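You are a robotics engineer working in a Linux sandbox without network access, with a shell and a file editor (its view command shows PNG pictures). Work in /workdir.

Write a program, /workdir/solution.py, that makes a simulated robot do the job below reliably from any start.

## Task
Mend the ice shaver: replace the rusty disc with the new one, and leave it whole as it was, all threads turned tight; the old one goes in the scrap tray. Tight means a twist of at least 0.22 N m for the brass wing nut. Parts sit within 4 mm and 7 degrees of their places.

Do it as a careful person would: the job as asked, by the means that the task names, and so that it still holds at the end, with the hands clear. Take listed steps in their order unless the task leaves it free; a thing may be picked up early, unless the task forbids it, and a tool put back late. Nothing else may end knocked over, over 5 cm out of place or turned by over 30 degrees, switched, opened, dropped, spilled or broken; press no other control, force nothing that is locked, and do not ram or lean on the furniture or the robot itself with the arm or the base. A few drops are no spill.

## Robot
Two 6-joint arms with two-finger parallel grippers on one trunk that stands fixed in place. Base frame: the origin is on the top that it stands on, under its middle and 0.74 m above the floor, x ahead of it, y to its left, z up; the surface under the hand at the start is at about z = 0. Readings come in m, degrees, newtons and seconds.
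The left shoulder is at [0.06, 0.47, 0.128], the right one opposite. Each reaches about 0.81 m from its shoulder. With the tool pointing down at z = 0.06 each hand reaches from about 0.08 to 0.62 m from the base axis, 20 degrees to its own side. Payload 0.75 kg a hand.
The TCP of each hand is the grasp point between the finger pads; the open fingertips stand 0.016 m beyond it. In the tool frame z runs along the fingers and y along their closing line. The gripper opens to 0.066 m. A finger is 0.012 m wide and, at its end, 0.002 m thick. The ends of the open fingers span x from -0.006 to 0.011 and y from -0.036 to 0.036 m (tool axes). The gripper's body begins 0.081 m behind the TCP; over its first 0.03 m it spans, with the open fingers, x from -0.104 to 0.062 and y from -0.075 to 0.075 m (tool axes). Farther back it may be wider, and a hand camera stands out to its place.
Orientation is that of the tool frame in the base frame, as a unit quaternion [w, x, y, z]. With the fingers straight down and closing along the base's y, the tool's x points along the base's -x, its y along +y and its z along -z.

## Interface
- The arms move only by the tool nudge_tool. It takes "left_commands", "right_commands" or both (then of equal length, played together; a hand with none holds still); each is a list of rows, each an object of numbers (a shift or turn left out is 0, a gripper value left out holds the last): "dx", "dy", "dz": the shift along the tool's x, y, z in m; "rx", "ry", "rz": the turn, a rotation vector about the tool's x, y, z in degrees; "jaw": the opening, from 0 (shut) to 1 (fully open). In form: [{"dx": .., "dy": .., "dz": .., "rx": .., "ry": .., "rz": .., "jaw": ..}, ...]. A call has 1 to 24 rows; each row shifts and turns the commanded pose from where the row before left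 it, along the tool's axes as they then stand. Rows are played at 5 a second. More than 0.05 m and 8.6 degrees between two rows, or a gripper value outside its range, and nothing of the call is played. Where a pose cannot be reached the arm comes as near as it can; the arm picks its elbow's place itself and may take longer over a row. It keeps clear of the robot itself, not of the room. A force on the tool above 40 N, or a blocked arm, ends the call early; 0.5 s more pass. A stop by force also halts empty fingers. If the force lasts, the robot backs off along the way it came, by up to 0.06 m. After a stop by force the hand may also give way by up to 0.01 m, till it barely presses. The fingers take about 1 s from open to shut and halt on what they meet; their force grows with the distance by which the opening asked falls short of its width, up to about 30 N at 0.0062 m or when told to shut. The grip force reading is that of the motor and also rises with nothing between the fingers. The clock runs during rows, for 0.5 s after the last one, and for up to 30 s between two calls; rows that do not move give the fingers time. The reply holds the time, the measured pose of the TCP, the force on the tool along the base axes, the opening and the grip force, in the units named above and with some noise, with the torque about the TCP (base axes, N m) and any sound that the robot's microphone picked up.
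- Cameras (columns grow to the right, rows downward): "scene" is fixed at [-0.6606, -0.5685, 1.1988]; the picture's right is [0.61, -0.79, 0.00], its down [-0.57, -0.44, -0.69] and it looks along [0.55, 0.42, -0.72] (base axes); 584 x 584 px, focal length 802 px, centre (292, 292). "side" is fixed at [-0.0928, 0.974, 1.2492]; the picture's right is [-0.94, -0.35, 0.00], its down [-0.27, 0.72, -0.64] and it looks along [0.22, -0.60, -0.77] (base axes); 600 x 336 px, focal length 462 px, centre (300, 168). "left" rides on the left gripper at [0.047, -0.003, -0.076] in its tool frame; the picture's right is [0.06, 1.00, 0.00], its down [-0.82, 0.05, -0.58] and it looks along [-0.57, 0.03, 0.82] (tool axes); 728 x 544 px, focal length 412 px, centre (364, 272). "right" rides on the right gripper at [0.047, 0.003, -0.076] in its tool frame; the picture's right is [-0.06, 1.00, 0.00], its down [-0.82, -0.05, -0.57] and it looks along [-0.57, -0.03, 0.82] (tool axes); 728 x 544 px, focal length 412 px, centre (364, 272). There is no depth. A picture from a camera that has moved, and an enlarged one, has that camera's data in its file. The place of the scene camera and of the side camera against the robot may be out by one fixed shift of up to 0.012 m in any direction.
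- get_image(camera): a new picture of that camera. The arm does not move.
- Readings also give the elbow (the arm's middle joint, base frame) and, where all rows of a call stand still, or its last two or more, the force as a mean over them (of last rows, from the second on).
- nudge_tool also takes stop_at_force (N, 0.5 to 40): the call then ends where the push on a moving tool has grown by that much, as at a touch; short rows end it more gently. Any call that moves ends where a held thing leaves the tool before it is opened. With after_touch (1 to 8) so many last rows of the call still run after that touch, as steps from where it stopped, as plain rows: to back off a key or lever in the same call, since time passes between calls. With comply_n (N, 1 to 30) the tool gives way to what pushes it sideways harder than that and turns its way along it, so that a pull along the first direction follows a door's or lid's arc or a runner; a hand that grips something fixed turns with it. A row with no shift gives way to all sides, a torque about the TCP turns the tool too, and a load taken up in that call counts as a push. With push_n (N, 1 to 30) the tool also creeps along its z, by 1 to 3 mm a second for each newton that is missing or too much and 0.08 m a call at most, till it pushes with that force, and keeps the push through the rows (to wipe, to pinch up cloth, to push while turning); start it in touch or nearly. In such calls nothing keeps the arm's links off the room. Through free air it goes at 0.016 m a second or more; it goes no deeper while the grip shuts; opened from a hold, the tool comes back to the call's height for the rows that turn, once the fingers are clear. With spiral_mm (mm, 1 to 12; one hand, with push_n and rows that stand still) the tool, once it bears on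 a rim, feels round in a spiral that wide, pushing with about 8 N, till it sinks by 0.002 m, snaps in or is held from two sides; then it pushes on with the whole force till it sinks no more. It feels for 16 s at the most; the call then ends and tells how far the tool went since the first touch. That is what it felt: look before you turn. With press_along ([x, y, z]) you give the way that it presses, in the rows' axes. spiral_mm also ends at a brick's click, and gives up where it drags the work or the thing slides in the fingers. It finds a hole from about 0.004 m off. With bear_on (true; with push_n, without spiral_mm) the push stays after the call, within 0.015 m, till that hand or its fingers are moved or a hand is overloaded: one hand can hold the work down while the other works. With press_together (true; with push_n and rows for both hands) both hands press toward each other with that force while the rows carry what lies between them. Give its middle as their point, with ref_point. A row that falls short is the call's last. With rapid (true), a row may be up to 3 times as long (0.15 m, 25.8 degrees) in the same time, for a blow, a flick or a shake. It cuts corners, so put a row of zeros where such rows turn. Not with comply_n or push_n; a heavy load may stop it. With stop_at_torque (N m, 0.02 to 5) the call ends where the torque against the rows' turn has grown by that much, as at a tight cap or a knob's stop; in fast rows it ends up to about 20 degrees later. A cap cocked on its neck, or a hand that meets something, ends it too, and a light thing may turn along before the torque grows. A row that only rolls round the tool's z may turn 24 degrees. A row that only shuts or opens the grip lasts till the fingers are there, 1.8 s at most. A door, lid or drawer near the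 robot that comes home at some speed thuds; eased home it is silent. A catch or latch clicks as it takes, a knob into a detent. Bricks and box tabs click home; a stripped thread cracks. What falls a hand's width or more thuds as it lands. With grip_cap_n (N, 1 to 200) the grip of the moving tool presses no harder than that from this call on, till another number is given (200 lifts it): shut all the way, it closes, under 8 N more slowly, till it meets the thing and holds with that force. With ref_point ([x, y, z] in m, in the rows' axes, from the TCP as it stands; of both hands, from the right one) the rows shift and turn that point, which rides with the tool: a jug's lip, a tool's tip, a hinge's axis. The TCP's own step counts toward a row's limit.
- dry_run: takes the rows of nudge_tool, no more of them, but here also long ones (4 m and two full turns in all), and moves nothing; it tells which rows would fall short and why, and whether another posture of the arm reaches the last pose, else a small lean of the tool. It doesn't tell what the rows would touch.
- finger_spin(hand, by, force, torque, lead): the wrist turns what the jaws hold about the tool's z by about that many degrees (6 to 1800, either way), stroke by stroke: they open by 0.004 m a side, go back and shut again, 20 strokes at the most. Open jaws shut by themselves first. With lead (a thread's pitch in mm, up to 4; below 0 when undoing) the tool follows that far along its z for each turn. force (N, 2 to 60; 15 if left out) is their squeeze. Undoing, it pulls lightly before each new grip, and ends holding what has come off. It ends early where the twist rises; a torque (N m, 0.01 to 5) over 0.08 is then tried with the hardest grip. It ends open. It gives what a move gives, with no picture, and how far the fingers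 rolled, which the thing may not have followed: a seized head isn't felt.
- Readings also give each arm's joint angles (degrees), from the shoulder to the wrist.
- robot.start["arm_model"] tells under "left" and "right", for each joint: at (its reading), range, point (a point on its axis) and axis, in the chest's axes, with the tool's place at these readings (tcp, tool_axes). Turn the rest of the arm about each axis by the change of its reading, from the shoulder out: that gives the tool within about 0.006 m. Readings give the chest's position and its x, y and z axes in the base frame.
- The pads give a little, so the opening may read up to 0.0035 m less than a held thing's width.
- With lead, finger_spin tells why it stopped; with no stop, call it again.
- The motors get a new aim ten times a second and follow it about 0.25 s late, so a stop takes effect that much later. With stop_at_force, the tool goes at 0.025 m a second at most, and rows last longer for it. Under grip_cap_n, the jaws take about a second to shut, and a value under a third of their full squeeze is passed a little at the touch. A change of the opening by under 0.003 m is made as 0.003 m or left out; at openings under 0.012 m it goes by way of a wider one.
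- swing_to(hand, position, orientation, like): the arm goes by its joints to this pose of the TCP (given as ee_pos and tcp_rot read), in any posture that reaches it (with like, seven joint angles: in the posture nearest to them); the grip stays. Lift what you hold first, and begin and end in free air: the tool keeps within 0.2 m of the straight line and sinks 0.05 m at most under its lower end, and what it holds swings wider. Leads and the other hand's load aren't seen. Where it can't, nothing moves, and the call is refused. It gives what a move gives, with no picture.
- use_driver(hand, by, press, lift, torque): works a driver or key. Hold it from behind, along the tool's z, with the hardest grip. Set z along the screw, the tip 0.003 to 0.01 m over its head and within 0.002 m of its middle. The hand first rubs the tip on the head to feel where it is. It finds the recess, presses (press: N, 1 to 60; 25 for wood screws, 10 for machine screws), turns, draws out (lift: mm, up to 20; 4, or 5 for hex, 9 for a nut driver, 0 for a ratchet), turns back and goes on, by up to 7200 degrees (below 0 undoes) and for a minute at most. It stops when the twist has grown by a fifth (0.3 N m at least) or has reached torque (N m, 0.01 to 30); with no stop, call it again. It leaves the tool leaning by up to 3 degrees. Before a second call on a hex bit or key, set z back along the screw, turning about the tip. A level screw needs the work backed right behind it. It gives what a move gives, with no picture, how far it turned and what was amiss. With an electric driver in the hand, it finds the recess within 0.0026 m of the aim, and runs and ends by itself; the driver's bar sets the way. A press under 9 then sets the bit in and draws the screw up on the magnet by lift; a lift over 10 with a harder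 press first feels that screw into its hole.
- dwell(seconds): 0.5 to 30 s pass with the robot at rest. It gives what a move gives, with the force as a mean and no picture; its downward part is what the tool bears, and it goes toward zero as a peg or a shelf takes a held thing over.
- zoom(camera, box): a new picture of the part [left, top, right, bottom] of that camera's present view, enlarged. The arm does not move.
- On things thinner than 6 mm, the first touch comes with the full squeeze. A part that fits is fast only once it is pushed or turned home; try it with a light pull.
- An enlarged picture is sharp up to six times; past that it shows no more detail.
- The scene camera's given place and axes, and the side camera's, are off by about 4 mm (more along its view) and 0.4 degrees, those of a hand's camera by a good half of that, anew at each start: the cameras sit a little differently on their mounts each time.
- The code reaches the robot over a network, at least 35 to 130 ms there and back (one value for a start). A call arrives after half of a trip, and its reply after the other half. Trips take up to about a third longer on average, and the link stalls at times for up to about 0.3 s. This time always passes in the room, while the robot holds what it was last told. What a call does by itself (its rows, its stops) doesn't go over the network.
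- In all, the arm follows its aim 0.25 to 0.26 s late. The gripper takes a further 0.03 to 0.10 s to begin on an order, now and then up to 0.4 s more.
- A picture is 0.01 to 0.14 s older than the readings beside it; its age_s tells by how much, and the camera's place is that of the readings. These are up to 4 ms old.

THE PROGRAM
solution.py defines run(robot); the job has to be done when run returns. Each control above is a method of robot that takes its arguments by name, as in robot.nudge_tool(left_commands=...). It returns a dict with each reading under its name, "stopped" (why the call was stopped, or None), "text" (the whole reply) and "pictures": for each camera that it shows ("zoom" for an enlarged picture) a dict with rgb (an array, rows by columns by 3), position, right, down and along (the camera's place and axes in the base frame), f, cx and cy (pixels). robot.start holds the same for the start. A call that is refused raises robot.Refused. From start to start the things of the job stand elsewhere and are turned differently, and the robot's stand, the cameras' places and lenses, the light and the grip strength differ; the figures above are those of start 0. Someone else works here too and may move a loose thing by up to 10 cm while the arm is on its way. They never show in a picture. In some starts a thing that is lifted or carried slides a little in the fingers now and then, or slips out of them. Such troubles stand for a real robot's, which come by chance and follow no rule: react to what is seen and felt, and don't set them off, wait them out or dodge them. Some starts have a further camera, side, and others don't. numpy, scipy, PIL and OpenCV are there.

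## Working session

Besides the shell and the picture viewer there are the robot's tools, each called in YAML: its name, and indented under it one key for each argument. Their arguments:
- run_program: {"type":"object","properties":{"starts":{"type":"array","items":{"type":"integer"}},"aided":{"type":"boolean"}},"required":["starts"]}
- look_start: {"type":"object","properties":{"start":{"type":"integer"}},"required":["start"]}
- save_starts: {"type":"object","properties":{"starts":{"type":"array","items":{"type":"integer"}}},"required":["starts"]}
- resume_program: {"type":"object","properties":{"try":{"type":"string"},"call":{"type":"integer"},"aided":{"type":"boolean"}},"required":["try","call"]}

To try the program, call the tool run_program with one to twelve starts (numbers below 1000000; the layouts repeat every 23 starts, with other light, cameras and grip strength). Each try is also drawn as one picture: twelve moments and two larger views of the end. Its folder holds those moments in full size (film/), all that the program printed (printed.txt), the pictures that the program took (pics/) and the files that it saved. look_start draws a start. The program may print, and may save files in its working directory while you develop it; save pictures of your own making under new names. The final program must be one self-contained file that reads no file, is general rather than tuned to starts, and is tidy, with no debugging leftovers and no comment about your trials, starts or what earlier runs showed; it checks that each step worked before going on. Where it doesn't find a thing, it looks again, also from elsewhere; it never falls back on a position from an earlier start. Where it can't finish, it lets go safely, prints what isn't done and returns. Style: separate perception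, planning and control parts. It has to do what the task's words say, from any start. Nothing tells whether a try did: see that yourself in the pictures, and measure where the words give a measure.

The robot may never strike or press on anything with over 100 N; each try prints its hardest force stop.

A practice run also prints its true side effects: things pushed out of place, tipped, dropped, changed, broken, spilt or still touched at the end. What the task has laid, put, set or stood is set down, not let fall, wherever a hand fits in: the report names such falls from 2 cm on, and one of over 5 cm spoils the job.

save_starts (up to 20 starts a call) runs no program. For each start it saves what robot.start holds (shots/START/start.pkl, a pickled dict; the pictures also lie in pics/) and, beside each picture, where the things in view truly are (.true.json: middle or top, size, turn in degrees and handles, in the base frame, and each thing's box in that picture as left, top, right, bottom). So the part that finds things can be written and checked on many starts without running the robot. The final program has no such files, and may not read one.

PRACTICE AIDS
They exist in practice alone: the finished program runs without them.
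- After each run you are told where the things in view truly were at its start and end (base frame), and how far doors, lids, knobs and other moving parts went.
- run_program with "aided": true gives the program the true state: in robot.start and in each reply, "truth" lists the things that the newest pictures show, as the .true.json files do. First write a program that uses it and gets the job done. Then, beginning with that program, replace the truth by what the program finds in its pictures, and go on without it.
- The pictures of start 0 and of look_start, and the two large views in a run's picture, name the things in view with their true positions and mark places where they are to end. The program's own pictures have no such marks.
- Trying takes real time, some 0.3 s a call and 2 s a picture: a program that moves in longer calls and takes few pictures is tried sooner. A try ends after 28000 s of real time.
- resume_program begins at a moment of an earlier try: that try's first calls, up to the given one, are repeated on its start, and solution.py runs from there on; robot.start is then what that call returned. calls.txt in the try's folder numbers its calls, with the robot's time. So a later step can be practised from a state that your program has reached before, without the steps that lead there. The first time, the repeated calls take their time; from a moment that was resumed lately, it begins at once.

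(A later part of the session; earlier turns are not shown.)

run_program:
  starts: [3,8]
  aided: true

```text
start 3: the program ran to its end; ended at 354 s after 282 calls; force stops 0; side effects: none; picture: runs/016_start3/film.png
truly, at the start (base frame, m): new disc middle [0.18, 0.316, 0.009], turned -58.0 degrees; ice drum middle [0.13, 0.1, 0.112], turned -90.0 degrees; press spindle middle [0.13, 0.1, 0.146], turned -90.0 degrees; cross bar middle [0.13, 0.1, 0.163], turned -90.0 degrees; hand wheel middle [0.13, 0.099, 0.206], turned -90.0 degrees; brass wing nut middle [0.13, 0.178, 0.174], turned -90.0 degrees; brass wing nut middle [0.13, 0.022, 0.173], turned -90.0 degrees; rusty disc middle [0.13, 0.1, 0.091], turned -90.0 degrees; shave tray top [0.21, -0.27, 0.004], turned -90.0 degrees; shaver leaflet middle [0.496, 0.329, 0.133], turned -82.0 degrees; scrap tray middle [0.21, -0.27, 0.011], turned -90.0 degrees
truly, at the end (base frame, m): new disc middle [0.18, 0.316, 0.009], turned -58.0 degrees; ice drum middle [0.13, 0.1, 0.112], turned -90.0 degrees; press spindle middle [0.13, 0.1, 0.146], turned -90.0 degrees; cross bar middle [0.13, 0.1, 0.163], turned -90.0 degrees; hand wheel middle [0.279, 0.18, 0.021], turned -90.0 degrees; brass wing nut middle [0.13, 0.178, 0.174], turned -90.0 degrees; brass wing nut middle [0.015, 0.178, 0.012], turned -112.0 degrees; rusty disc middle [0.13, 0.1, 0.091], turned -90.0 degrees; shave tray top [0.21, -0.27, 0.004], turned -90.0 degrees; scrap tray middle [0.21, -0.27, 0.011], turned -90.0 degrees
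34.9 t0.5) F[ 0.6 -4.3  7.1]
  [ 235   306] roll 180 (0.1 -77.9 188.5 h44.6 t0.2) tw -0.02 lag -0.76 w 14.7 F[-0.2 -0.6  3.9]
  [ 237   307] yields True (-0.1 -78.4 191.8 h44.8 t0.4) F[-2.0  7.2 -5.0]
  [ 239   309] feel_to False (-0.4 -78.4 199.7 h44.7 t0.5) F[-1.4 10.1 -6.8] lagz [-1.7  2.8] xy [ 0.4 -0.0]
    the right wing nut sticks
  [ 247   316] feel_to True (-0.3 -79.5 284.9 h45.1 t0.6) F[ -3.5  16.0 -10.4] lagz [ 0.8  0.2 -0.0 -0.1] xy [-0.8  0.0]
  [ 250   321] travel l (-0.7 -78.8 228.1 h22.5 t0.3) 2 calls miss [-0.7  0.4 -1.4 -0.1 -0.0  0.3] 0.1s
  [ 252   321] measure l right wing nut  (-0.2 -78.3 169.3 y112.2 t1.0) true(0 -78 169 y112 t0) err(-0.1 -0.2 0.5 y0) dT [ 0.0  0.2  0.5  0.1 -0.1 -0.3] dW [-0.1  0.1  0.0] | 0.85 0.84 0.54 0.86 0.83 /189 0.7s
  [ 255   324] settle 3 [ 1.1  0.4  0.5  0.3  0.2  0.1]
  [ 258   326] feel_to True (-0.6 -77.8 188.9 h22.4 t0.9) F[  1.8 -10.2   4.2] lagz [ 1.1 -0.3  1.8] xy [ 0.5 -0.2]
  [ 259   328] jaws 15.8 (-1.0 -78.0 188.4 h22.4 t1.0) F[  3.6 -10.8   4.3]
  [ 260   329] roll 23 (-0.3 -77.7 188.5 h44.1 t1.0) tw -0.09 lag -0.86 w 14.7 F[ 1.4 -5.2  0.0]
  [ 262   330] yields True (-0.1 -78.0 190.6 h44.3 t0.7) F[-0.4  1.8 -3.0]
  [ 264   332] feel_to True (-0.0 -78.4 200.8 h44.1 t0.6) F[-2.4 13.0 -5.6] lagz [ 0.5  1.7] xy [-0.1  0.4]
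  [ 266   332] measure l right wing nut  (0.2 -78.8 181.6 y112.8 t1.4) true(0 -79 181 y113 t0) err(0.2 0.5 -0.2 y-0) grip (0.1 -0.2 18.8 h-68.6 t0.6) dT [ 0.3  0.3 -0.4 -0.2 -0.0  0.1] dW [-0.1  0.1 -0.3] | frame 0.85/630 bar 0.90/242 spind 0.86/86 drum 0.97/377 disc 0.85/33 lnut 0.83/50 rnut 0.81/173 0.4s
  [ 267   332] check_load l right wing nut  (0.1 -78.8 181.6 y112.8 t1.6) true(0 -79 181 y113 t0) err(0.2 0.5 -0.2 y-0) grip (0.1 -0.2 18.8 h-68.6 t0.9) | rnut 0.77/114 0.2s
  [ 267   332] parking (-116.0 78.7 -0.5 y-21.4 t0.0) 0.1s
  [ 271   345] travel l (-116.0 78.6 68.3 h-90.0 t0.9) 4 calls miss [-1.8 -0.9  1.8 -0.8  0.2 -0.2] 0.2s
  [ 272   345] check_load l right wing nut  (-114.1 79.8 47.7 y-21.1 t0.4) true(-114 80 46 y-21 t1) err(-0.2 -0.2 0.9 y-0) grip (0.1 -0.2 18.8 h-68.8 t0.4) | rnut 0.94/114 0.1s
  [ 274   347] settle 1 [-0.9 -0.1  0.1 -0.1  0.0 -0.3]
  [ 278   350] feel_to False (-115.3 77.2 19.4 h-90.1 t0.7) F[  0.9   1.3  17.1] lagz [ 0.1  1.2 -1.0 -3.2] xy [-0.7  1.3]
  [ 282   354] locate l right wing nut True (-115.0 77.2 0.2 y-21.8 t0.2) true(-115 78 0 y-22 t0) err(0.0 -0.9 -0.6 y0) | rnut 0.94/89 0.1s
== 5 take off the left wing nut (call 282, 208 s real)

start 8: the program ran to its end; ended at 342 s after 245 calls; force stops 0; side effects: none; picture: runs/016_start8/film.png
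truly, at the start (base frame, m): new disc middle [0.29, 0.147, 0.009], turned -37.0 degrees; ice drum middle [0.13, 0.05, 0.112], turned -90.0 degrees; press spindle middle [0.13, 0.05, 0.146], turned -90.0 degrees; cross bar middle [0.13, 0.05, 0.163], turned -90.0 degrees; hand wheel middle [0.13, 0.049, 0.206], turned -90.0 degrees; brass wing nut middle [0.13, 0.128, 0.174], turned -90.0 degrees; brass wing nut middle [0.13, -0.028, 0.173], turned -90.0 degrees; shave tray top [0.21, -0.32, 0.004], turned -90.0 degrees; scrap tray middle [0.21, -0.32, 0.011], turned -90.0 degrees; shaver leaflet middle [0.502, 0.358, 0.133], turned -96.0 degrees
truly, at the end (base frame, m): new disc middle [0.29, 0.147, 0.009], turned -37.0 degrees; ice drum middle [0.13, 0.05, 0.112], turned -90.0 degrees; press spindle middle [0.13, 0.05, 0.146], turned -90.0 degrees; cross bar middle [0.13, 0.05, 0.163], turned -90.0 degrees; hand wheel middle [0.158, 0.23, 0.021], turned -60.0 degrees; brass wing nut middle [0.13, 0.128, 0.174], turned -90.0 degrees; brass wing nut middle [0.027, 0.168, 0.012], turned -112.0 degrees; rusty disc middle [0.13, 0.05, 0.091], turned -90.0 degrees; shave tray top [0.21, -0.32, 0.004], turned -90.0 degrees; scrap tray middle [0.21, -0.32, 0.011], turned -90.0 degrees
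8.3 188.4 h44.4 t0.3) F[-3.6 14.2 -8.0]
  [ 198   286] roll -179 (-0.3 -78.5 188.1 h-134.5 t0.4) tw 0.00 lag 0.76 w 52.6 F[-0.2  1.9 -2.7]
  [ 199   287] jaws 14.7 (0.2 -78.0 188.4 h-135.0 t0.2) F[-0.2  5.6 -1.1]
  [ 200   289] roll 180 (-0.2 -78.6 188.9 h44.9 t0.4) tw -0.01 lag 0.20 w 14.7 F[ 1.5 -9.9  3.8]
  [ 202   291] yields False (-0.1 -78.7 189.8 h45.0 t0.4) F[-1.8 12.8 -0.1]
  [ 205   295] roll -180 (0.0 -79.0 189.6 h-134.4 t0.5) tw -0.02 lag 0.88 w 52.6 F[-0.5 -0.9 -1.3]
  [ 210   299] settle 5 [ 0.3 -0.0 -0.4 -0.3 -0.0 -0.1]
  [ 211   301] jaws 14.7 (0.2 -78.6 188.6 h-134.8 t0.2) F[-0.1 -0.5  4.1]
  [ 212   303] roll 180 (-0.2 -78.7 188.7 h44.5 t0.3) tw 0.02 lag -0.04 w 14.7 F[ 1.3 -7.7  7.0]
  [ 214   304] yields False (-0.2 -78.6 188.8 h44.5 t0.2) F[ 0.7 -2.9  2.0]
  [ 217   309] roll -180 (-0.4 -78.5 186.9 h-134.7 t0.3) tw 0.03 lag 0.62 w 52.6 F[-0.5 -2.4 -0.5]
  [ 221   312] settle 4 [ 0.4 -0.2 -0.7 -0.1 -0.1 -0.2]
  [ 222   314] jaws 14.7 (-0.2 -79.0 189.4 h-135.1 t0.3) F[-0.1 -3.6  4.5]
  [ 223   316] roll 180 (0.1 -78.4 189.4 h44.9 t0.4) tw 0.03 lag 0.08 w 14.7 F[-0.5  4.4  0.2]
  [ 225   317] yields True (-0.0 -78.1 192.4 h44.6 t0.6) F[-2.7 14.1 -5.0]
  [ 227   319] feel_to True (0.1 -78.4 203.5 h44.5 t0.5) F[-1.6  7.7 -6.0] lagz [ 0.3 -0.3] xy [-0.2  0.3]
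  [ 229   319] measure l right wing nut  (-0.5 -78.9 183.2 y112.6 t0.9) true(0 -79 183 y112 t0) err(-0.3 0.2 0.4 y1) grip (0.3 -0.4 20.1 h-68.0 t1.1) dT [-0.1  0.2 -0.3 -0.1 -0.1  0.1] dW [-0.5 -0.1 -0.1] | frame 0.87/604 bar 0.91/243 spind 0.91/89 drum 0.97/391 disc 0.79/23 lnut 0.95/50 rnut 0.84/177 0.4s
  [ 230   319] check_load l right wing nut  (-0.4 -78.8 182.9 y112.5 t1.1) true(0 -79 183 y112 t0) err(-0.3 0.3 0.1 y0) grip (0.3 -0.3 20.4 h-67.9 t1.2) | rnut 0.78/118 0.2s
  [ 230   319] parking (-104.6 118.4 -0.7 y-22.1 t0.0) 0.1s
  [ 234   332] travel l (-104.4 118.0 69.6 h-90.0 t1.2) 4 calls miss [-2.2 -0.0  0.6 -0.5  0.1  0.2] 0.2s
  [ 235   332] check_load l right wing nut  (-102.3 118.7 49.0 y-22.6 t0.4) true(-102 119 47 y-22 t0) err(-0.3 -0.4 1.2 y-1) grip (0.2 -0.5 20.0 h-67.6 t1.1) | rnut 0.91/119 0.1s
  [ 237   335] settle 1 [-0.4  0.4 -0.1  0.2  0.2 -0.3]
  [ 241   338] feel_to False (-104.0 117.3 20.8 h-89.5 t1.3) F[  1.0   2.4  18.7] lagz [ 0.1  0.4 -0.5 -2.4] xy [-0.6  0.5]
  [ 245   342] locate l right wing nut True (-103.7 117.0 0.5 y-21.8 t0.2) true(-103 118 0 y-22 t0) err(-0.7 -1.0 -0.3 y0) | rnut 0.92/93 0.1s
== 5 take off the left wing nut (call 245, 201 s real)
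```

```bash
cd /workdir; cut -c1-260 runs/016_start3/printed.txt | head -130
```

```text
== 0 find the shaver (call 0, 0 s real)
  [   2     0] find_shaver   True (140.6 104.5 0.0 y-0.1 t0.0) | frame 0.87/365 disc 1.00/9 drum 0.94/47 spind 0.92/10 bar 0.89/50 lnut 0.77/65 rnut 0.73/69 wheel 0.94/200 1.0s
  [   4     0] spot  leaflet True (366.9 229.8 -0.7 y8.5 t0.4) true(366 229 0 y8 t0) err(0.2 0.2 -1.7 y1) | 1.00 0.38 0.15 1.00 0.36 0.21 0.28 0.27 0.23 /146 0.4s
  [   6     0] spot  scrap tray True (77.3 -371.9 -0.5 y-0.2 t0.1) true(80 -370 0 y0 t0) err(-2.7 -1.9 -0.5 y-0) | 0.89 0.86 0.64 0.43 0.43 0.42 0.59 0.73 0.54 0.43 0.35 0.48 0.58 /98 0.4s
== 1 calibrate the hands (call 6, 4 s real)
  [   9    10] travel r (160.0 -300.0 250.0 h118.0 t30.0) 3 calls miss [-0.1 -0.2  1.5  0.1 -0.0 -0.2] 0.1s
  [  11    16] travel l (30.0 130.0 310.0 h-80.0 t0.0) 2 calls miss [-0.3 -0.0  1.2 -0.3  0.1 -0.2] 0.1s
  [  13    18] sight_fingers l  True [ 48.6  -0.1 -77.4] | l-1 0.92/111 l1 0.99/109 0.1s
  [  15    19] sight_fingers l  True [ 48.8  -0.1 -77.9] | l-1 0.93/106 l1 0.98/110 0.0s
  [  16    19] sight_shaver l  True dT [21.3  6.1 -0.1  2.4 -4.0 -1.3] | frame 0.28/262 wheel 0.30/273 bar 0.41/68 spind 0.41/19 drum 0.30/62 disc 0.29/6 lnut 0.44/53 rnut 1.00/0 ; frame 0.29/261 wheel 0.30/274 bar 0.42/66 spind 0.45/19 drum 0.30/64 disc 0.29/
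  [  18    25] travel l (100.0 60.0 280.0 h-130.0 t0.0) 2 calls miss [-1.3  0.6 -0.2 -0.0  0.1  0.2] 0.1s
  [  19    25] sight_shaver l  True dT [-2.1 -1.9 -1.0  0.3  0.1  0.1] | frame 0.83/341 wheel 0.84/269 bar 0.84/79 spind 0.98/12 drum 0.91/67 disc 0.93/13 lnut 0.81/10 rnut 0.85/33 ; frame 0.84/341 wheel 0.84/269 bar 0.84/79 spind 0.98/12 drum 0.91/67 disc 1.0
  [  21    35] travel l (-30.0 100.0 290.0 h-40.0 t0.0) 2 calls miss [ 1.9 -1.7  0.2 -0.2  0.1  0.3] 0.1s
  [  22    35] sight_shaver l  True dT [-0.2 -0.1 -0.5 -0.0 -0.1  0.1] | frame 0.84/287 wheel 0.94/246 bar 0.91/74 spind 0.97/15 drum 0.89/56 disc 1.00/9 lnut 0.63/59 rnut 0.00/0 ; frame 0.84/287 wheel 0.94/246 bar 0.91/74 spind 0.97/15 drum 0.90/56 disc 1.00/
  [  25    50] travel l (120.0 0.0 270.0 h-180.0 t0.0) 3 calls miss [-2.4 -0.3  0.3 -0.1 -0.1 -0.2] 0.1s
  [  26    50] sight_shaver l  True dT [-0.2 -0.3  1.1 -0.0 -0.1  0.1] | frame 0.84/386 wheel 0.87/294 bar 0.89/89 spind 1.00/21 drum 0.89/96 disc 1.00/13 lnut 0.74/52 rnut 0.77/51 ; frame 0.84/386 wheel 0.86/294 bar 0.89/89 spind 1.00/21 drum 0.89/96 disc 1.0
  [  29    58] travel l (30.0 170.0 200.0 h-100.0 t10.0) 3 calls miss [ 0.5  0.4  1.5 -0.2 -0.1  0.4] 0.1s
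  [  30    58] sight_shaver l  True dT [-0.4 -0.1 -0.1  0.0 -0.0 -0.1] | frame 0.87/363 wheel 0.61/164 bar 0.75/71 spind 1.00/11 drum 0.98/163 disc 0.44/5 lnut 0.81/59 rnut 1.00/1 ; frame 0.87/363 wheel 0.60/164 bar 0.75/71 spind 1.00/11 drum 0.98/163 disc 0.4
  [  32    63] travel l (0.0 40.0 290.0 h-90.0 t0.0) 2 calls miss [ 0.3  0.6  2.5 -0.6 -0.0  0.3] 0.1s
  [  33    63] sight_shaver l  True dT [-0.0  0.1  0.2 -0.0  0.0 -0.0] | frame 0.77/133 wheel 0.88/399 bar 0.96/83 spind 1.00/31 drum 0.85/90 disc 1.00/5 lnut 0.68/44 rnut 1.00/4 ; frame 0.77/133 wheel 0.88/399 bar 0.96/83 spind 1.00/31 drum 0.85/90 disc 1.00/
  [  35    66] travel l (30.0 130.0 310.0 h-80.0 t0.0) 2 calls miss [ 1.2  1.2 -1.4  0.2 -0.1  0.4] 0.1s
  [  36    71] travel r (160.0 -250.0 270.0 h90.0 t0.0) 1 calls miss [ 2.1 -0.4  2.0  0.1 -0.4 -0.2] 0.1s
  [  38    72] sight_fingers r  True [ 46.3   3.5 -74.8] | r-1 0.99/115 r1 0.97/114 0.1s
  [  40    74] sight_fingers r  True [ 46.5   3.6 -75.2] | r-1 0.97/108 r1 0.96/110 0.0s
  [  41    74] sight_shaver r  True dT [16.2  4.7 -0.8 -3.1 -3.3 -0.1] | frame 0.17/177 wheel 0.35/47 bar 0.31/10 spind 0.43/9 drum 0.45/69 disc 0.04/7 lnut 0.35/14 rnut 0.00/0 ; frame 0.18/177 wheel 0.41/46 bar 0.21/9 spind 0.37/9 drum 0.38/70 disc 0.04/7 lnu
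  [  42    76] travel r (100.0 -180.0 260.0 h115.0 t10.0) 1 calls miss [-0.1 -1.5  2.0  0.6  0.1  0.0] 0.1s
  [  43    76] sight_shaver r  True dT [-0.1 -2.0 -0.5 -0.2  0.3 -0.3] | frame 0.84/331 wheel 0.90/163 bar 0.86/45 spind 0.98/18 drum 0.99/111 disc 0.71/9 lnut 0.62/13 rnut 0.53/47 ; frame 0.84/331 wheel 0.91/163 bar 0.86/45 spind 0.98/18 drum 1.00/111 disc 0.
  [  46    85] TEXT ['right hand out of reach, approached as far as the arm can: row 7 (row 7: joint 5 at its end (1 is at the shoulder); short by 0.004 m and 1.0 degrees)']
  [  47    86] TEXT ["right hand out of reach, approached as far as the arm can: row 1 (row 1: the arm can't take that pose from this posture; short by 0.012 m and 1.0 degrees)"]
  [  48    87] travel r (20.0 -220.0 220.0 h90.0 t30.0) 5 calls miss [  39.9  176.7 -184.0  -31.2   -3.2   22.6] 0.2s
  [  49    87] sight_shaver r  True dT [-2.9 -7.6  5.6  0.3 -0.5  1.2] | frame 0.00/0 wheel 0.98/63 bar 1.00/2 spind 0.00/0 drum 0.00/0 disc 0.00/0 lnut 1.00/3 rnut 0.00/0 ; frame 0.00/0 wheel 0.98/63 bar 1.00/2 spind 0.00/0 drum 0.00/0 disc 0.00/0 lnut 1.00/3
  [  50    88] TEXT ["right hand out of reach, approached as far as the arm can: row 1 (row 1: the arm can't take that pose from this posture; short by 0.045 m and 6.0 degrees)"]
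  [  53    97] travel r (170.0 -150.0 160.0 h135.0 t35.0) 4 calls miss [-14.0  28.6  -6.2   2.4  -3.2   2.8] 0.1s
  [  54    97] sight_shaver r  True dT [-0.6 -0.5 -1.1 -0.3 -0.2 -0.3] | frame 0.79/383 wheel 0.80/69 bar 0.80/93 spind 1.00/13 drum 0.97/158 disc 0.90/9 lnut 0.90/32 rnut 0.74/48 ; frame 0.79/383 wheel 0.80/69 bar 0.80/93 spind 1.00/13 drum 0.97/158 disc 0.84
  [  56   101] travel r (160.0 -300.0 250.0 h118.0 t30.0) 2 calls miss [-8.9 11.6 -4.1 -0.2 -0.9  0.8] 0.1s
== 2 look over the table (call 56, 54 s real)
  [  59   101] spot  new disc False | 0.08 0.11 0.09 0.08 0.07 0.10 0.10 0.10 0.13 0.11 0.08 0.09 0.08 0.08 /107 0.6s
  [  61   105] travel l (6.6 161.1 330.2 h-70.0 t0.0) 2 calls miss [-0.6 -1.8  0.0 -0.1  0.2 -0.4] 0.1s
  [  62   105] spot  new disc True (50.6 217.2 0.3 y31.9 t0.0) true(50 216 0 y32 t0) err(0.6 1.2 -0.1 y-0) | 0.99 0.09 0.08 0.99 0.99 0.35 0.85 0.86 0.86 0.38 0.86 0.86 0.86 0.39 0.99 /82 0.7s
  [  63   112] travel l (6.6 161.1 330.2 h-130.0 t0.0) 1 calls miss [ 0.8  3.3 -0.1  0.3 -0.1  0.4] 0.1s
  [  65   117] travel l (130.8 274.8 330.2 h-25.0 t0.0) 1 calls miss [ 1.2 -1.1 -0.3  0.2 -0.0 -0.1] 0.1s
  [  67   122] travel l (130.8 274.8 330.2 h-85.0 t0.0) 1 calls miss [-2.1  1.5 -2.0  0.2  0.3  0.0] 0.1s
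== 3 take off the hand wheel (call 68, 66 s real)
  [  70   125] travel r (160.0 -300.0 250.0 h118.0 t30.0) 2 calls miss [-1.0  0.6 -0.7  0.0 -0.0  0.4] 0.1s
  [  72   125] sight_shaver r  True dT [-0.7  0.1 -1.5 -0.1 -0.1 -0.2] | frame 0.83/283 wheel 0.80/78 bar 0.83/44 spind 0.59/9 drum 0.98/73 disc 0.59/5 lnut 0.71/1 rnut 0.73/34 ; frame 0.83/282 wheel 0.81/79 bar 0.83/44 spind 0.59/9 drum 0.98/72 disc 0.59/5 ln
  [  75   132] travel l (0.0 -3.0 243.0 h-90.0 t0.0) 2 calls miss [-0.5 -0.1  3.0 -0.5 -0.1 -0.1] 0.1s
  [  77   132] measure l hand wheel  (-0.2 0.2 185.2 y-0.1 t1.3) true(0 -1 183 y0 t1) err(-0.2 0.7 -1.5 y-0) dT [-0.2 -0.3  0.2  0.0 -0.1 -0.1] dW [-1.0 -0.4 -1.2] | frame 0.86/340 wheel 0.89/698 bar 0.93/179 spind 0.96/76 drum 0.97/286 disc 0.85/11 lnut 0.43/
  [  78   134] settle 1 [-0.7 -0.6  0.2  0.5 -0.2 -0.2]
  [  81   136] feel_to True (-0.8 -2.5 213.3 h-90.5 t1.5) F[  1.2 -12.3   3.9] lagz [ 1.7  2.0  1.9] xy [ 0.6 -0.9]
  [  91   144] settle 10 [-0.4  0.3 -2.0  0.2 -0.3 -0.0]
  [  92   145] jaws 26.6 (-0.2 -3.8 215.4 h-90.0 t1.1) F[-0.1  5.1  0.5]
  [  96   148] feel_to True (-1.0 -4.6 242.7 h-89.8 t1.0) F[-1.3 11.2 -7.6] lagz [-1.2  2.3  1.5  0.5] xy [ 0.8  0.8]
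  [  98   148] measure l hand wheel  (-0.6 -0.6 212.7 y0.1 t1.6) true(0 -2 211 y0 t2) err(-0.6 0.9 -1.1 y0) grip (-0.0 -2.9 29.9 h-89.8 t0.6) dT [ 0.4  0.2 -0.2  0.0 -0.0  0.0] dW [-0.6 -0.0  0.3] | frame 0.86/339 wheel 0.83/652 bar 0.90/226 spind 0.87/112 dru
  [  99   148] check_load l hand wheel  (-0.6 -0.6 212.6 y0.1 t1.6) true(0 -2 211 y0 t2) err(-0.6 0.9 -1.1 y0) grip (-0.1 -2.9 29.9 h-89.8 t0.5) | wheel 0.84/473 0.2s
  [  99   148] parking (147.3 79.5 -0.1 y-0.2 t0.0) 0.1s
  [ 102   155] travel l (147.2 76.6 79.9 h-90.0 t0.5) 3 calls miss [-0.3 -0.4  0.2  0.0  0.1  0.2] 0.1s
  [ 103   155] check_load l hand wheel  (147.6 79.9 49.7 y-0.5 t0.0) true(148 80 49 y0 t0) err(-0.4 -0.1 -1.1 y-0) grip (-0.1 -2.9 30.0 h-89.7 t0.6) | wheel 0.82/480 0.2s
  [ 105   157] settle 1 [-0.4  0.1  0.0  0.2  0.3 -0.4]
  [ 110   161] feel_to False (148.2 75.7 29.5 h-90.0 t0.7) F[-0.9  0.2 12.4] lagz [ 0.4 -0.8 -0.5 -1.7 -4.1] xy [-1.1  0.9]
  [ 114   164] locate l hand wheel True (148.1 79.5 0.1 y-0.2 t0.3) true(149 80 0 y0 t0) err(-0.9 -0.7 -1.6 y-0) | wheel 0.88/435 0.1s
== 4 take off the right wing nut (call 114, 93 s real)
  [ 118   172] travel l (-0.5 -77.4 212.1 h-90.1 t0.4) 3 calls miss [-0.1 -1.3  3.2 -0.8 -0.1 -0.1] 0.1s
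  [ 120   172] measure l right wing nut  (-0.4 -77.9 162.7 y-0.1 t0.9) true(0 -78 162 y0 t0) err(-0.2 0.2 0.9 y-0) dT [ 0.2 -0.5 -0.9  0.2  0.0 -0.1] dW [ 0.2  0.1 -0.1] | frame 0.86/466 bar 0.90/221 spind 0.83/53 drum 0.98/266 disc 0.88/12 lnut 0.86/50 rnut 0
  [ 121   173] settle 1 [-0.4 -0.7  0.8 -0.3  0.3  0.2]
  [ 124   175] feel_to True (-0.0 -77.8 183.1 h-90.1 t1.0) F[ 3.2 -9.7  4.1] lagz [-1.1 -2.0  1.1] xy [-0.1  0.1]
  [ 125   177] jaws 15.8 (-0.3 -78.0 182.7 h-90.1 t1.1) F[  2.2 -11.1   6.9]
  [ 126   178] roll 135 (-0.5 -78.2 183.0 h44.4 t1.1) tw -0.02 lag -0.80 w 14.7 F[ 0.8 -2.5 -0.1]
  [ 129   182] roll -179 (-0.4 -78.4 183.7 h-134.7 t1.2) tw 0.00 lag 0.15 w 52.8 F[ 0.6 -0.9 -1.1]
  [ 131   182] measure l right wing nut  (-0.0 -77.9 163.1 y111.1 t0.4) true(0 -78 162 y112 t0) err(-0.0 0.0 0.3 y-1) dT [ 0.3  0.1  1.0  0.0  0.1  0.4] dW [-0.2 -0.4 -0.2] | frame 0.89/428 bar 0.84/249 spind 0.81/66 drum 0.97/295 disc 0.92/11 lnut 0.90/50 rnu
  [ 133   185] settle 2 [ 0.4 -0.1 -0.7  0.0 -0.1 -0.0]
  [ 134   186] jaws 14.7 (-0.5 -78.0 184.0 h-134.9 t0.1) F[ 1.1 -3.6 -2.4]
  [ 135   188] roll 180 (-0.1 -77.7 184.5 h44.9 t0.0) tw -0.01 lag -0.51 w 14.7 F[ 1.4 -4.4 -0.4]
  [ 138   192] roll -180 (-0.5 -77.1 185.8 h-134.4 t0.1) tw 0.02 lag 0.34 w 52.8 F[-1.6  9.3 -5.1]
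  [ 139   193] settle 1 [ 0.2  0.3 -0.1  0.1 -0.0 -0.5]
  [ 140   194] jaws 14.7 (0.0 -77.6 179.8 h-134.6 t0.7) F[-0.6  5.5  0.0]
  [ 141   197] roll 180 (-1.0 -78.4 180.4 h44.2 t0.5) tw -0.04 lag -0.63 w 14.7 F[ 0.6 -4.6  9.6]
  [ 144   201] roll -179 (-0.8 -78.1 181.6 h-134.7 t0.6) tw 0.02 lag 0.27 w 52.8 F[-1.1  6.8 -2.5]
  [ 148   204] settle 4 [ 0.0 -0.1 -0.9 -0.0  0.1  0.1]
  [ 149   205] jaws 14.7 (-0.3 -78.1 183.7 h-135.1 t0.1) F[  2.9 -16.4   4.2]
  [ 150   208] roll 180 (-0.2 -77.8 184.2 h44.2 t0.3) tw -0.03 lag -0.96 w 14.7 F[  1.6 -10.9  -0.2]
  [ 153   212] roll -179 (-0.6 -78.0 183.6 h-134.8 t0.3) tw 0.03 lag 0.12 w 52.8 F[-0.2  0.3 -1.8]
  [ 154   213] jaws 14.7 (-0.4 -78.0 183.6 h-135.0 t0.3) F[ 0.9 -2.6  0.3]
  [ 155   215] roll 180 (-0.2 -77.8 184.2 h44.0 t0.3) tw -0.04 lag -1.02 w 14.7 F[-0.7  2.0 -0.9]
  [ 158   220] roll -179 (-1.0 -78.3 184.3 h-134.9 t0.5) tw 0.01 lag 0.06 w 52.8 F[ 0.4 -3.2  0.7]
  [ 160   220] measure l right wing nut  (-0.2 -77.8 165.5 y109.7 t0.8) true(0 -78 165 y110 t0) err(-0.0 0.1 0.7 y-0) dT [ 0.1 -0.2 -0.5 -0.1 -0.0 -0.2] dW [ 0.1  0.2  0.1] | frame 0.90/424 bar 0.83/255 spind 0.84/79 drum 0.97/294 disc 0.91/11 lnut 0.87/50 rnu
  [ 165   224] settle 5 [ 0.2 -0.1  0.2 -0.2 -0.3 -0.0]
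  [ 166   225] jaws 14.7 (0.3 -78.0 184.9 h-135.0 t0.3) F[-1.5 10.1  0.4]
  [ 167   227] roll 180 (-0.5 -78.5 185.4 h44.3 t0.3) tw -0.04 lag -0.71 w 14.7 F[-0.1  0.8  4.6]
  [ 170   231] roll -179 (-0.5 -78.3 185.8 h-134.7 t0.3) tw 0.01 lag 0.20 w 52.8 F[ 1.2 -6.4  1.7]
  [ 177   237] settle 7 [ 0.4  0.4  0.9 -0.1 -0.0 -0.2]
  [ 178   238] jaws 15.0 (-1.1 -79.1 184.4 h-134.9 t0.1) F[-1.3  8.4 -0.1]
  [ 179   240] roll 180 (0.7 -77.4 185.0 h44.7 t0.5) tw -0.05 lag -0.68 w 15.0 F[-0.5  7.3  2.0]
  [ 182   245] roll -180 (0.9 -77.4 185.3 h-134.7 t0.4) tw -0.00 lag 0.28 w 52.8 F[ 1.5 -9.4  2.4]
  [ 185   247] settle 3 [-0.1  0.4  0.7 -0.0  0.0  0.1]
  [ 186   248] jaws 14.7 (-0.4 -78.4 185.0 h-135.2 t0.2) F[-3.0 12.2  0.1]
  [ 187   251] roll 180 (-0.0 -78.1 185.5 h44.4 t0.5) tw -0.05 lag -0.93 w 14.7 F[ 0.2  4.5  4.5]
  [ 190   255] roll -180 (-0.3 -78.0 185.5 h-134.9 t0.5) tw -0.00 lag 0.11 w 52.8 F[ 0.1 -1.3 -0.7]
  [ 193   257] settle 3 [-0.6 -0.1  0.6 -0.2 -0.0  0.0]
  [ 194   258] jaws 14.7 (-0.1 -77.9 185.9 h-134.9 t0.3) F[ 1.4 -6.7  0.9]
  [ 195   261] roll 180 (-0.2 -78.4 186.7 h44.7 t0.0) tw -0.04 lag -0.68 w 14.7 F[ 2.1 -5.8  0.6]
  [ 197   262] yields False (-0.2 -78.3 186.7 h44.9 t0.2) F[ -2.9  11.7 -14.0]
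  [ 200   266] roll -180 (-0.9 -78.8 186.8 h-134.2 t0.3) tw -0.01 lag 0.36 w 52.8 F[ 0.2  1.1 -2.8]
  [ 202   266] measure l right wing nut  (-0.1 -77.8 168.2 y111.1 t0.6) true(0 -78 167 y111 t0) err(-0.1 0.1 0.4 y0) dT [-0.1 -0.0 -0.1  0.0  0.0  0.2] dW [ 0.0 -0.1  0.1] | frame 0.88/420 bar 0.84/258 spind 0.82/81 drum 0.98/293 disc 0.91/11 lnut 0.81/50 rnut
  [ 203   267] settle 1 [-0.0 -0.2  0.1 -0.1 -0.0 -0.4]
  [ 204   269] jaws 14.7 (0.2 -77.6 189.8 h-134.8 t0.2) F[ 1.8 -8.1 -0.7]
  [ 205   271] roll 180 (-1.2 -78.7 190.3 h44.3 t0.5) tw -0.05 lag -0.66 w 14.7 F[ 2.3 -9.3  1.1]
  [ 207   272] yields False (-1.2 -78.6 190.2 h44.4 t0.5) F[-0.8  9.2 -8.5]
  [ 210   277] roll -179 (-1.4 -79.1 189.7 h-134.4 t0.7) tw 0.03 lag 0.41 w 52.8 F[ 1.3 -3.5 -0.5]
  [ 212   278] settle 2 [ 0.1  0.4  0.7  0.3 -0.1 -0.0]
  [ 213   280] jaws 14.7 (-0.2 -77.9 187.2 h-135.0 t0.1) F[-0.5  0.0  4.2]
  [ 214   282] roll 180 (-0.8 -78.2 187.8 h44.5 t0.1) tw -0.02 lag -0.74 w 14.7 F[ 2.0  0.2  3.8]
  [ 216   283] yields False (-0.8 -78.1 188.0 h44.8 t0.2) F[-0.8 -1.4 -6.2]
  [ 219   288] roll -180 (-1.3 -77.2 188.3 h-134.4 t0.2) tw -0.02 lag 0.30 w 52.8 F[ 0.3 -1.6 -0.1]
  [ 223   291] settle 4 [ 0.3  0.3  0.3  0.1  0.0  0.0]
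  [ 224   292] jaws 14.7 (0.7 -77.7 185.4 h-134.9 t0.4) F[ 1.1 -4.7  4.4]
  [ 225   294] roll 180 (-1.1 -78.5 185.2 h44.2 t0.3) tw -0.02 lag -0.96 w 14.7 F[ 1.2 -9.7  7.5]
  [ 227   296] yields False (-1.1 -78.3 186.5 h44.7 t0.4) F[-1.4  5.1 -5.7]
  [ 230   300] roll -180 (-2.0 -78.2 186.9 h-134.6 t0.6) tw 0.02 lag 0.36 w 52.8 F[ 1.1 -6.8  1.5]
  [ 233   302] settle 3 [ 0.1  0.3 -0.4  0.3 -0.1 -0.1]
  [ 234   304] jaws 14.7 (-0.6 -78.8 188.7 h-134.9 t0.5) F[ 0.6 -4.3  7.1]
  [ 235   306] roll 180 (0.1 -77.9 188.5 h44.6 t0.2) tw -0.02 lag -0.76 w 14.7 F[-0.2 -0.6  3.9]
  [ 237   307] yields True (-0.1 -78.4 191.8 h44.8 t0.4) F[-2.0  7.2 -5.0]
  [ 239   309] feel_to False (-0.4 -78.4 199.7 h44.7 t0.5) F[-1.4 10.1 -6.8] lagz [-1.7  2.8] xy [ 0.4 -0.0]
    the right wing nut sticks
  [ 247   316] feel_to True (-0.3 -79.5 284.9 h45.1 t0.6) F[ -3.5  16.0 -10.4] lagz [ 0.8  0.2 -0.0 -0.1] xy [-0.8  0.0]
  [ 250   321] travel l (-0.7 -78.8 228.1 h22.5 t0.3) 2 calls miss [-0.7  0.4 -1.4 -0.1 -0.0  0.3] 0.1s
  [ 252   321] measure l right wing nut  (-0.2 -78.3 169.3 y112.2 t1.0) true(0 -78 169 y112 t0) err(-0.1 -0.2 0.5 y0) dT [ 0.0  0.2  0.5  0.1 -0.1 -0.3] dW [-0.1  0.1  0.0] | 0.85 0.84 0.54 0.86 0.83 /189 0.7s
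  [ 255   324] settle 3 [ 1.1  0.4  0.5  0.3  0.2  0.1]
  [ 258   326] feel_to True (-0.6 -77.8 188.9 h22.4 t0.9) F[  1.8 -10.2   4.2] lagz [ 1.1 -0.3  1.8] xy [ 0.5 -0.2]
  [ 259   328] jaws 15.8 (-1.0 -78.0 188.4 h22.4 t1.0) F[  3.6 -10.8   4.3]
```

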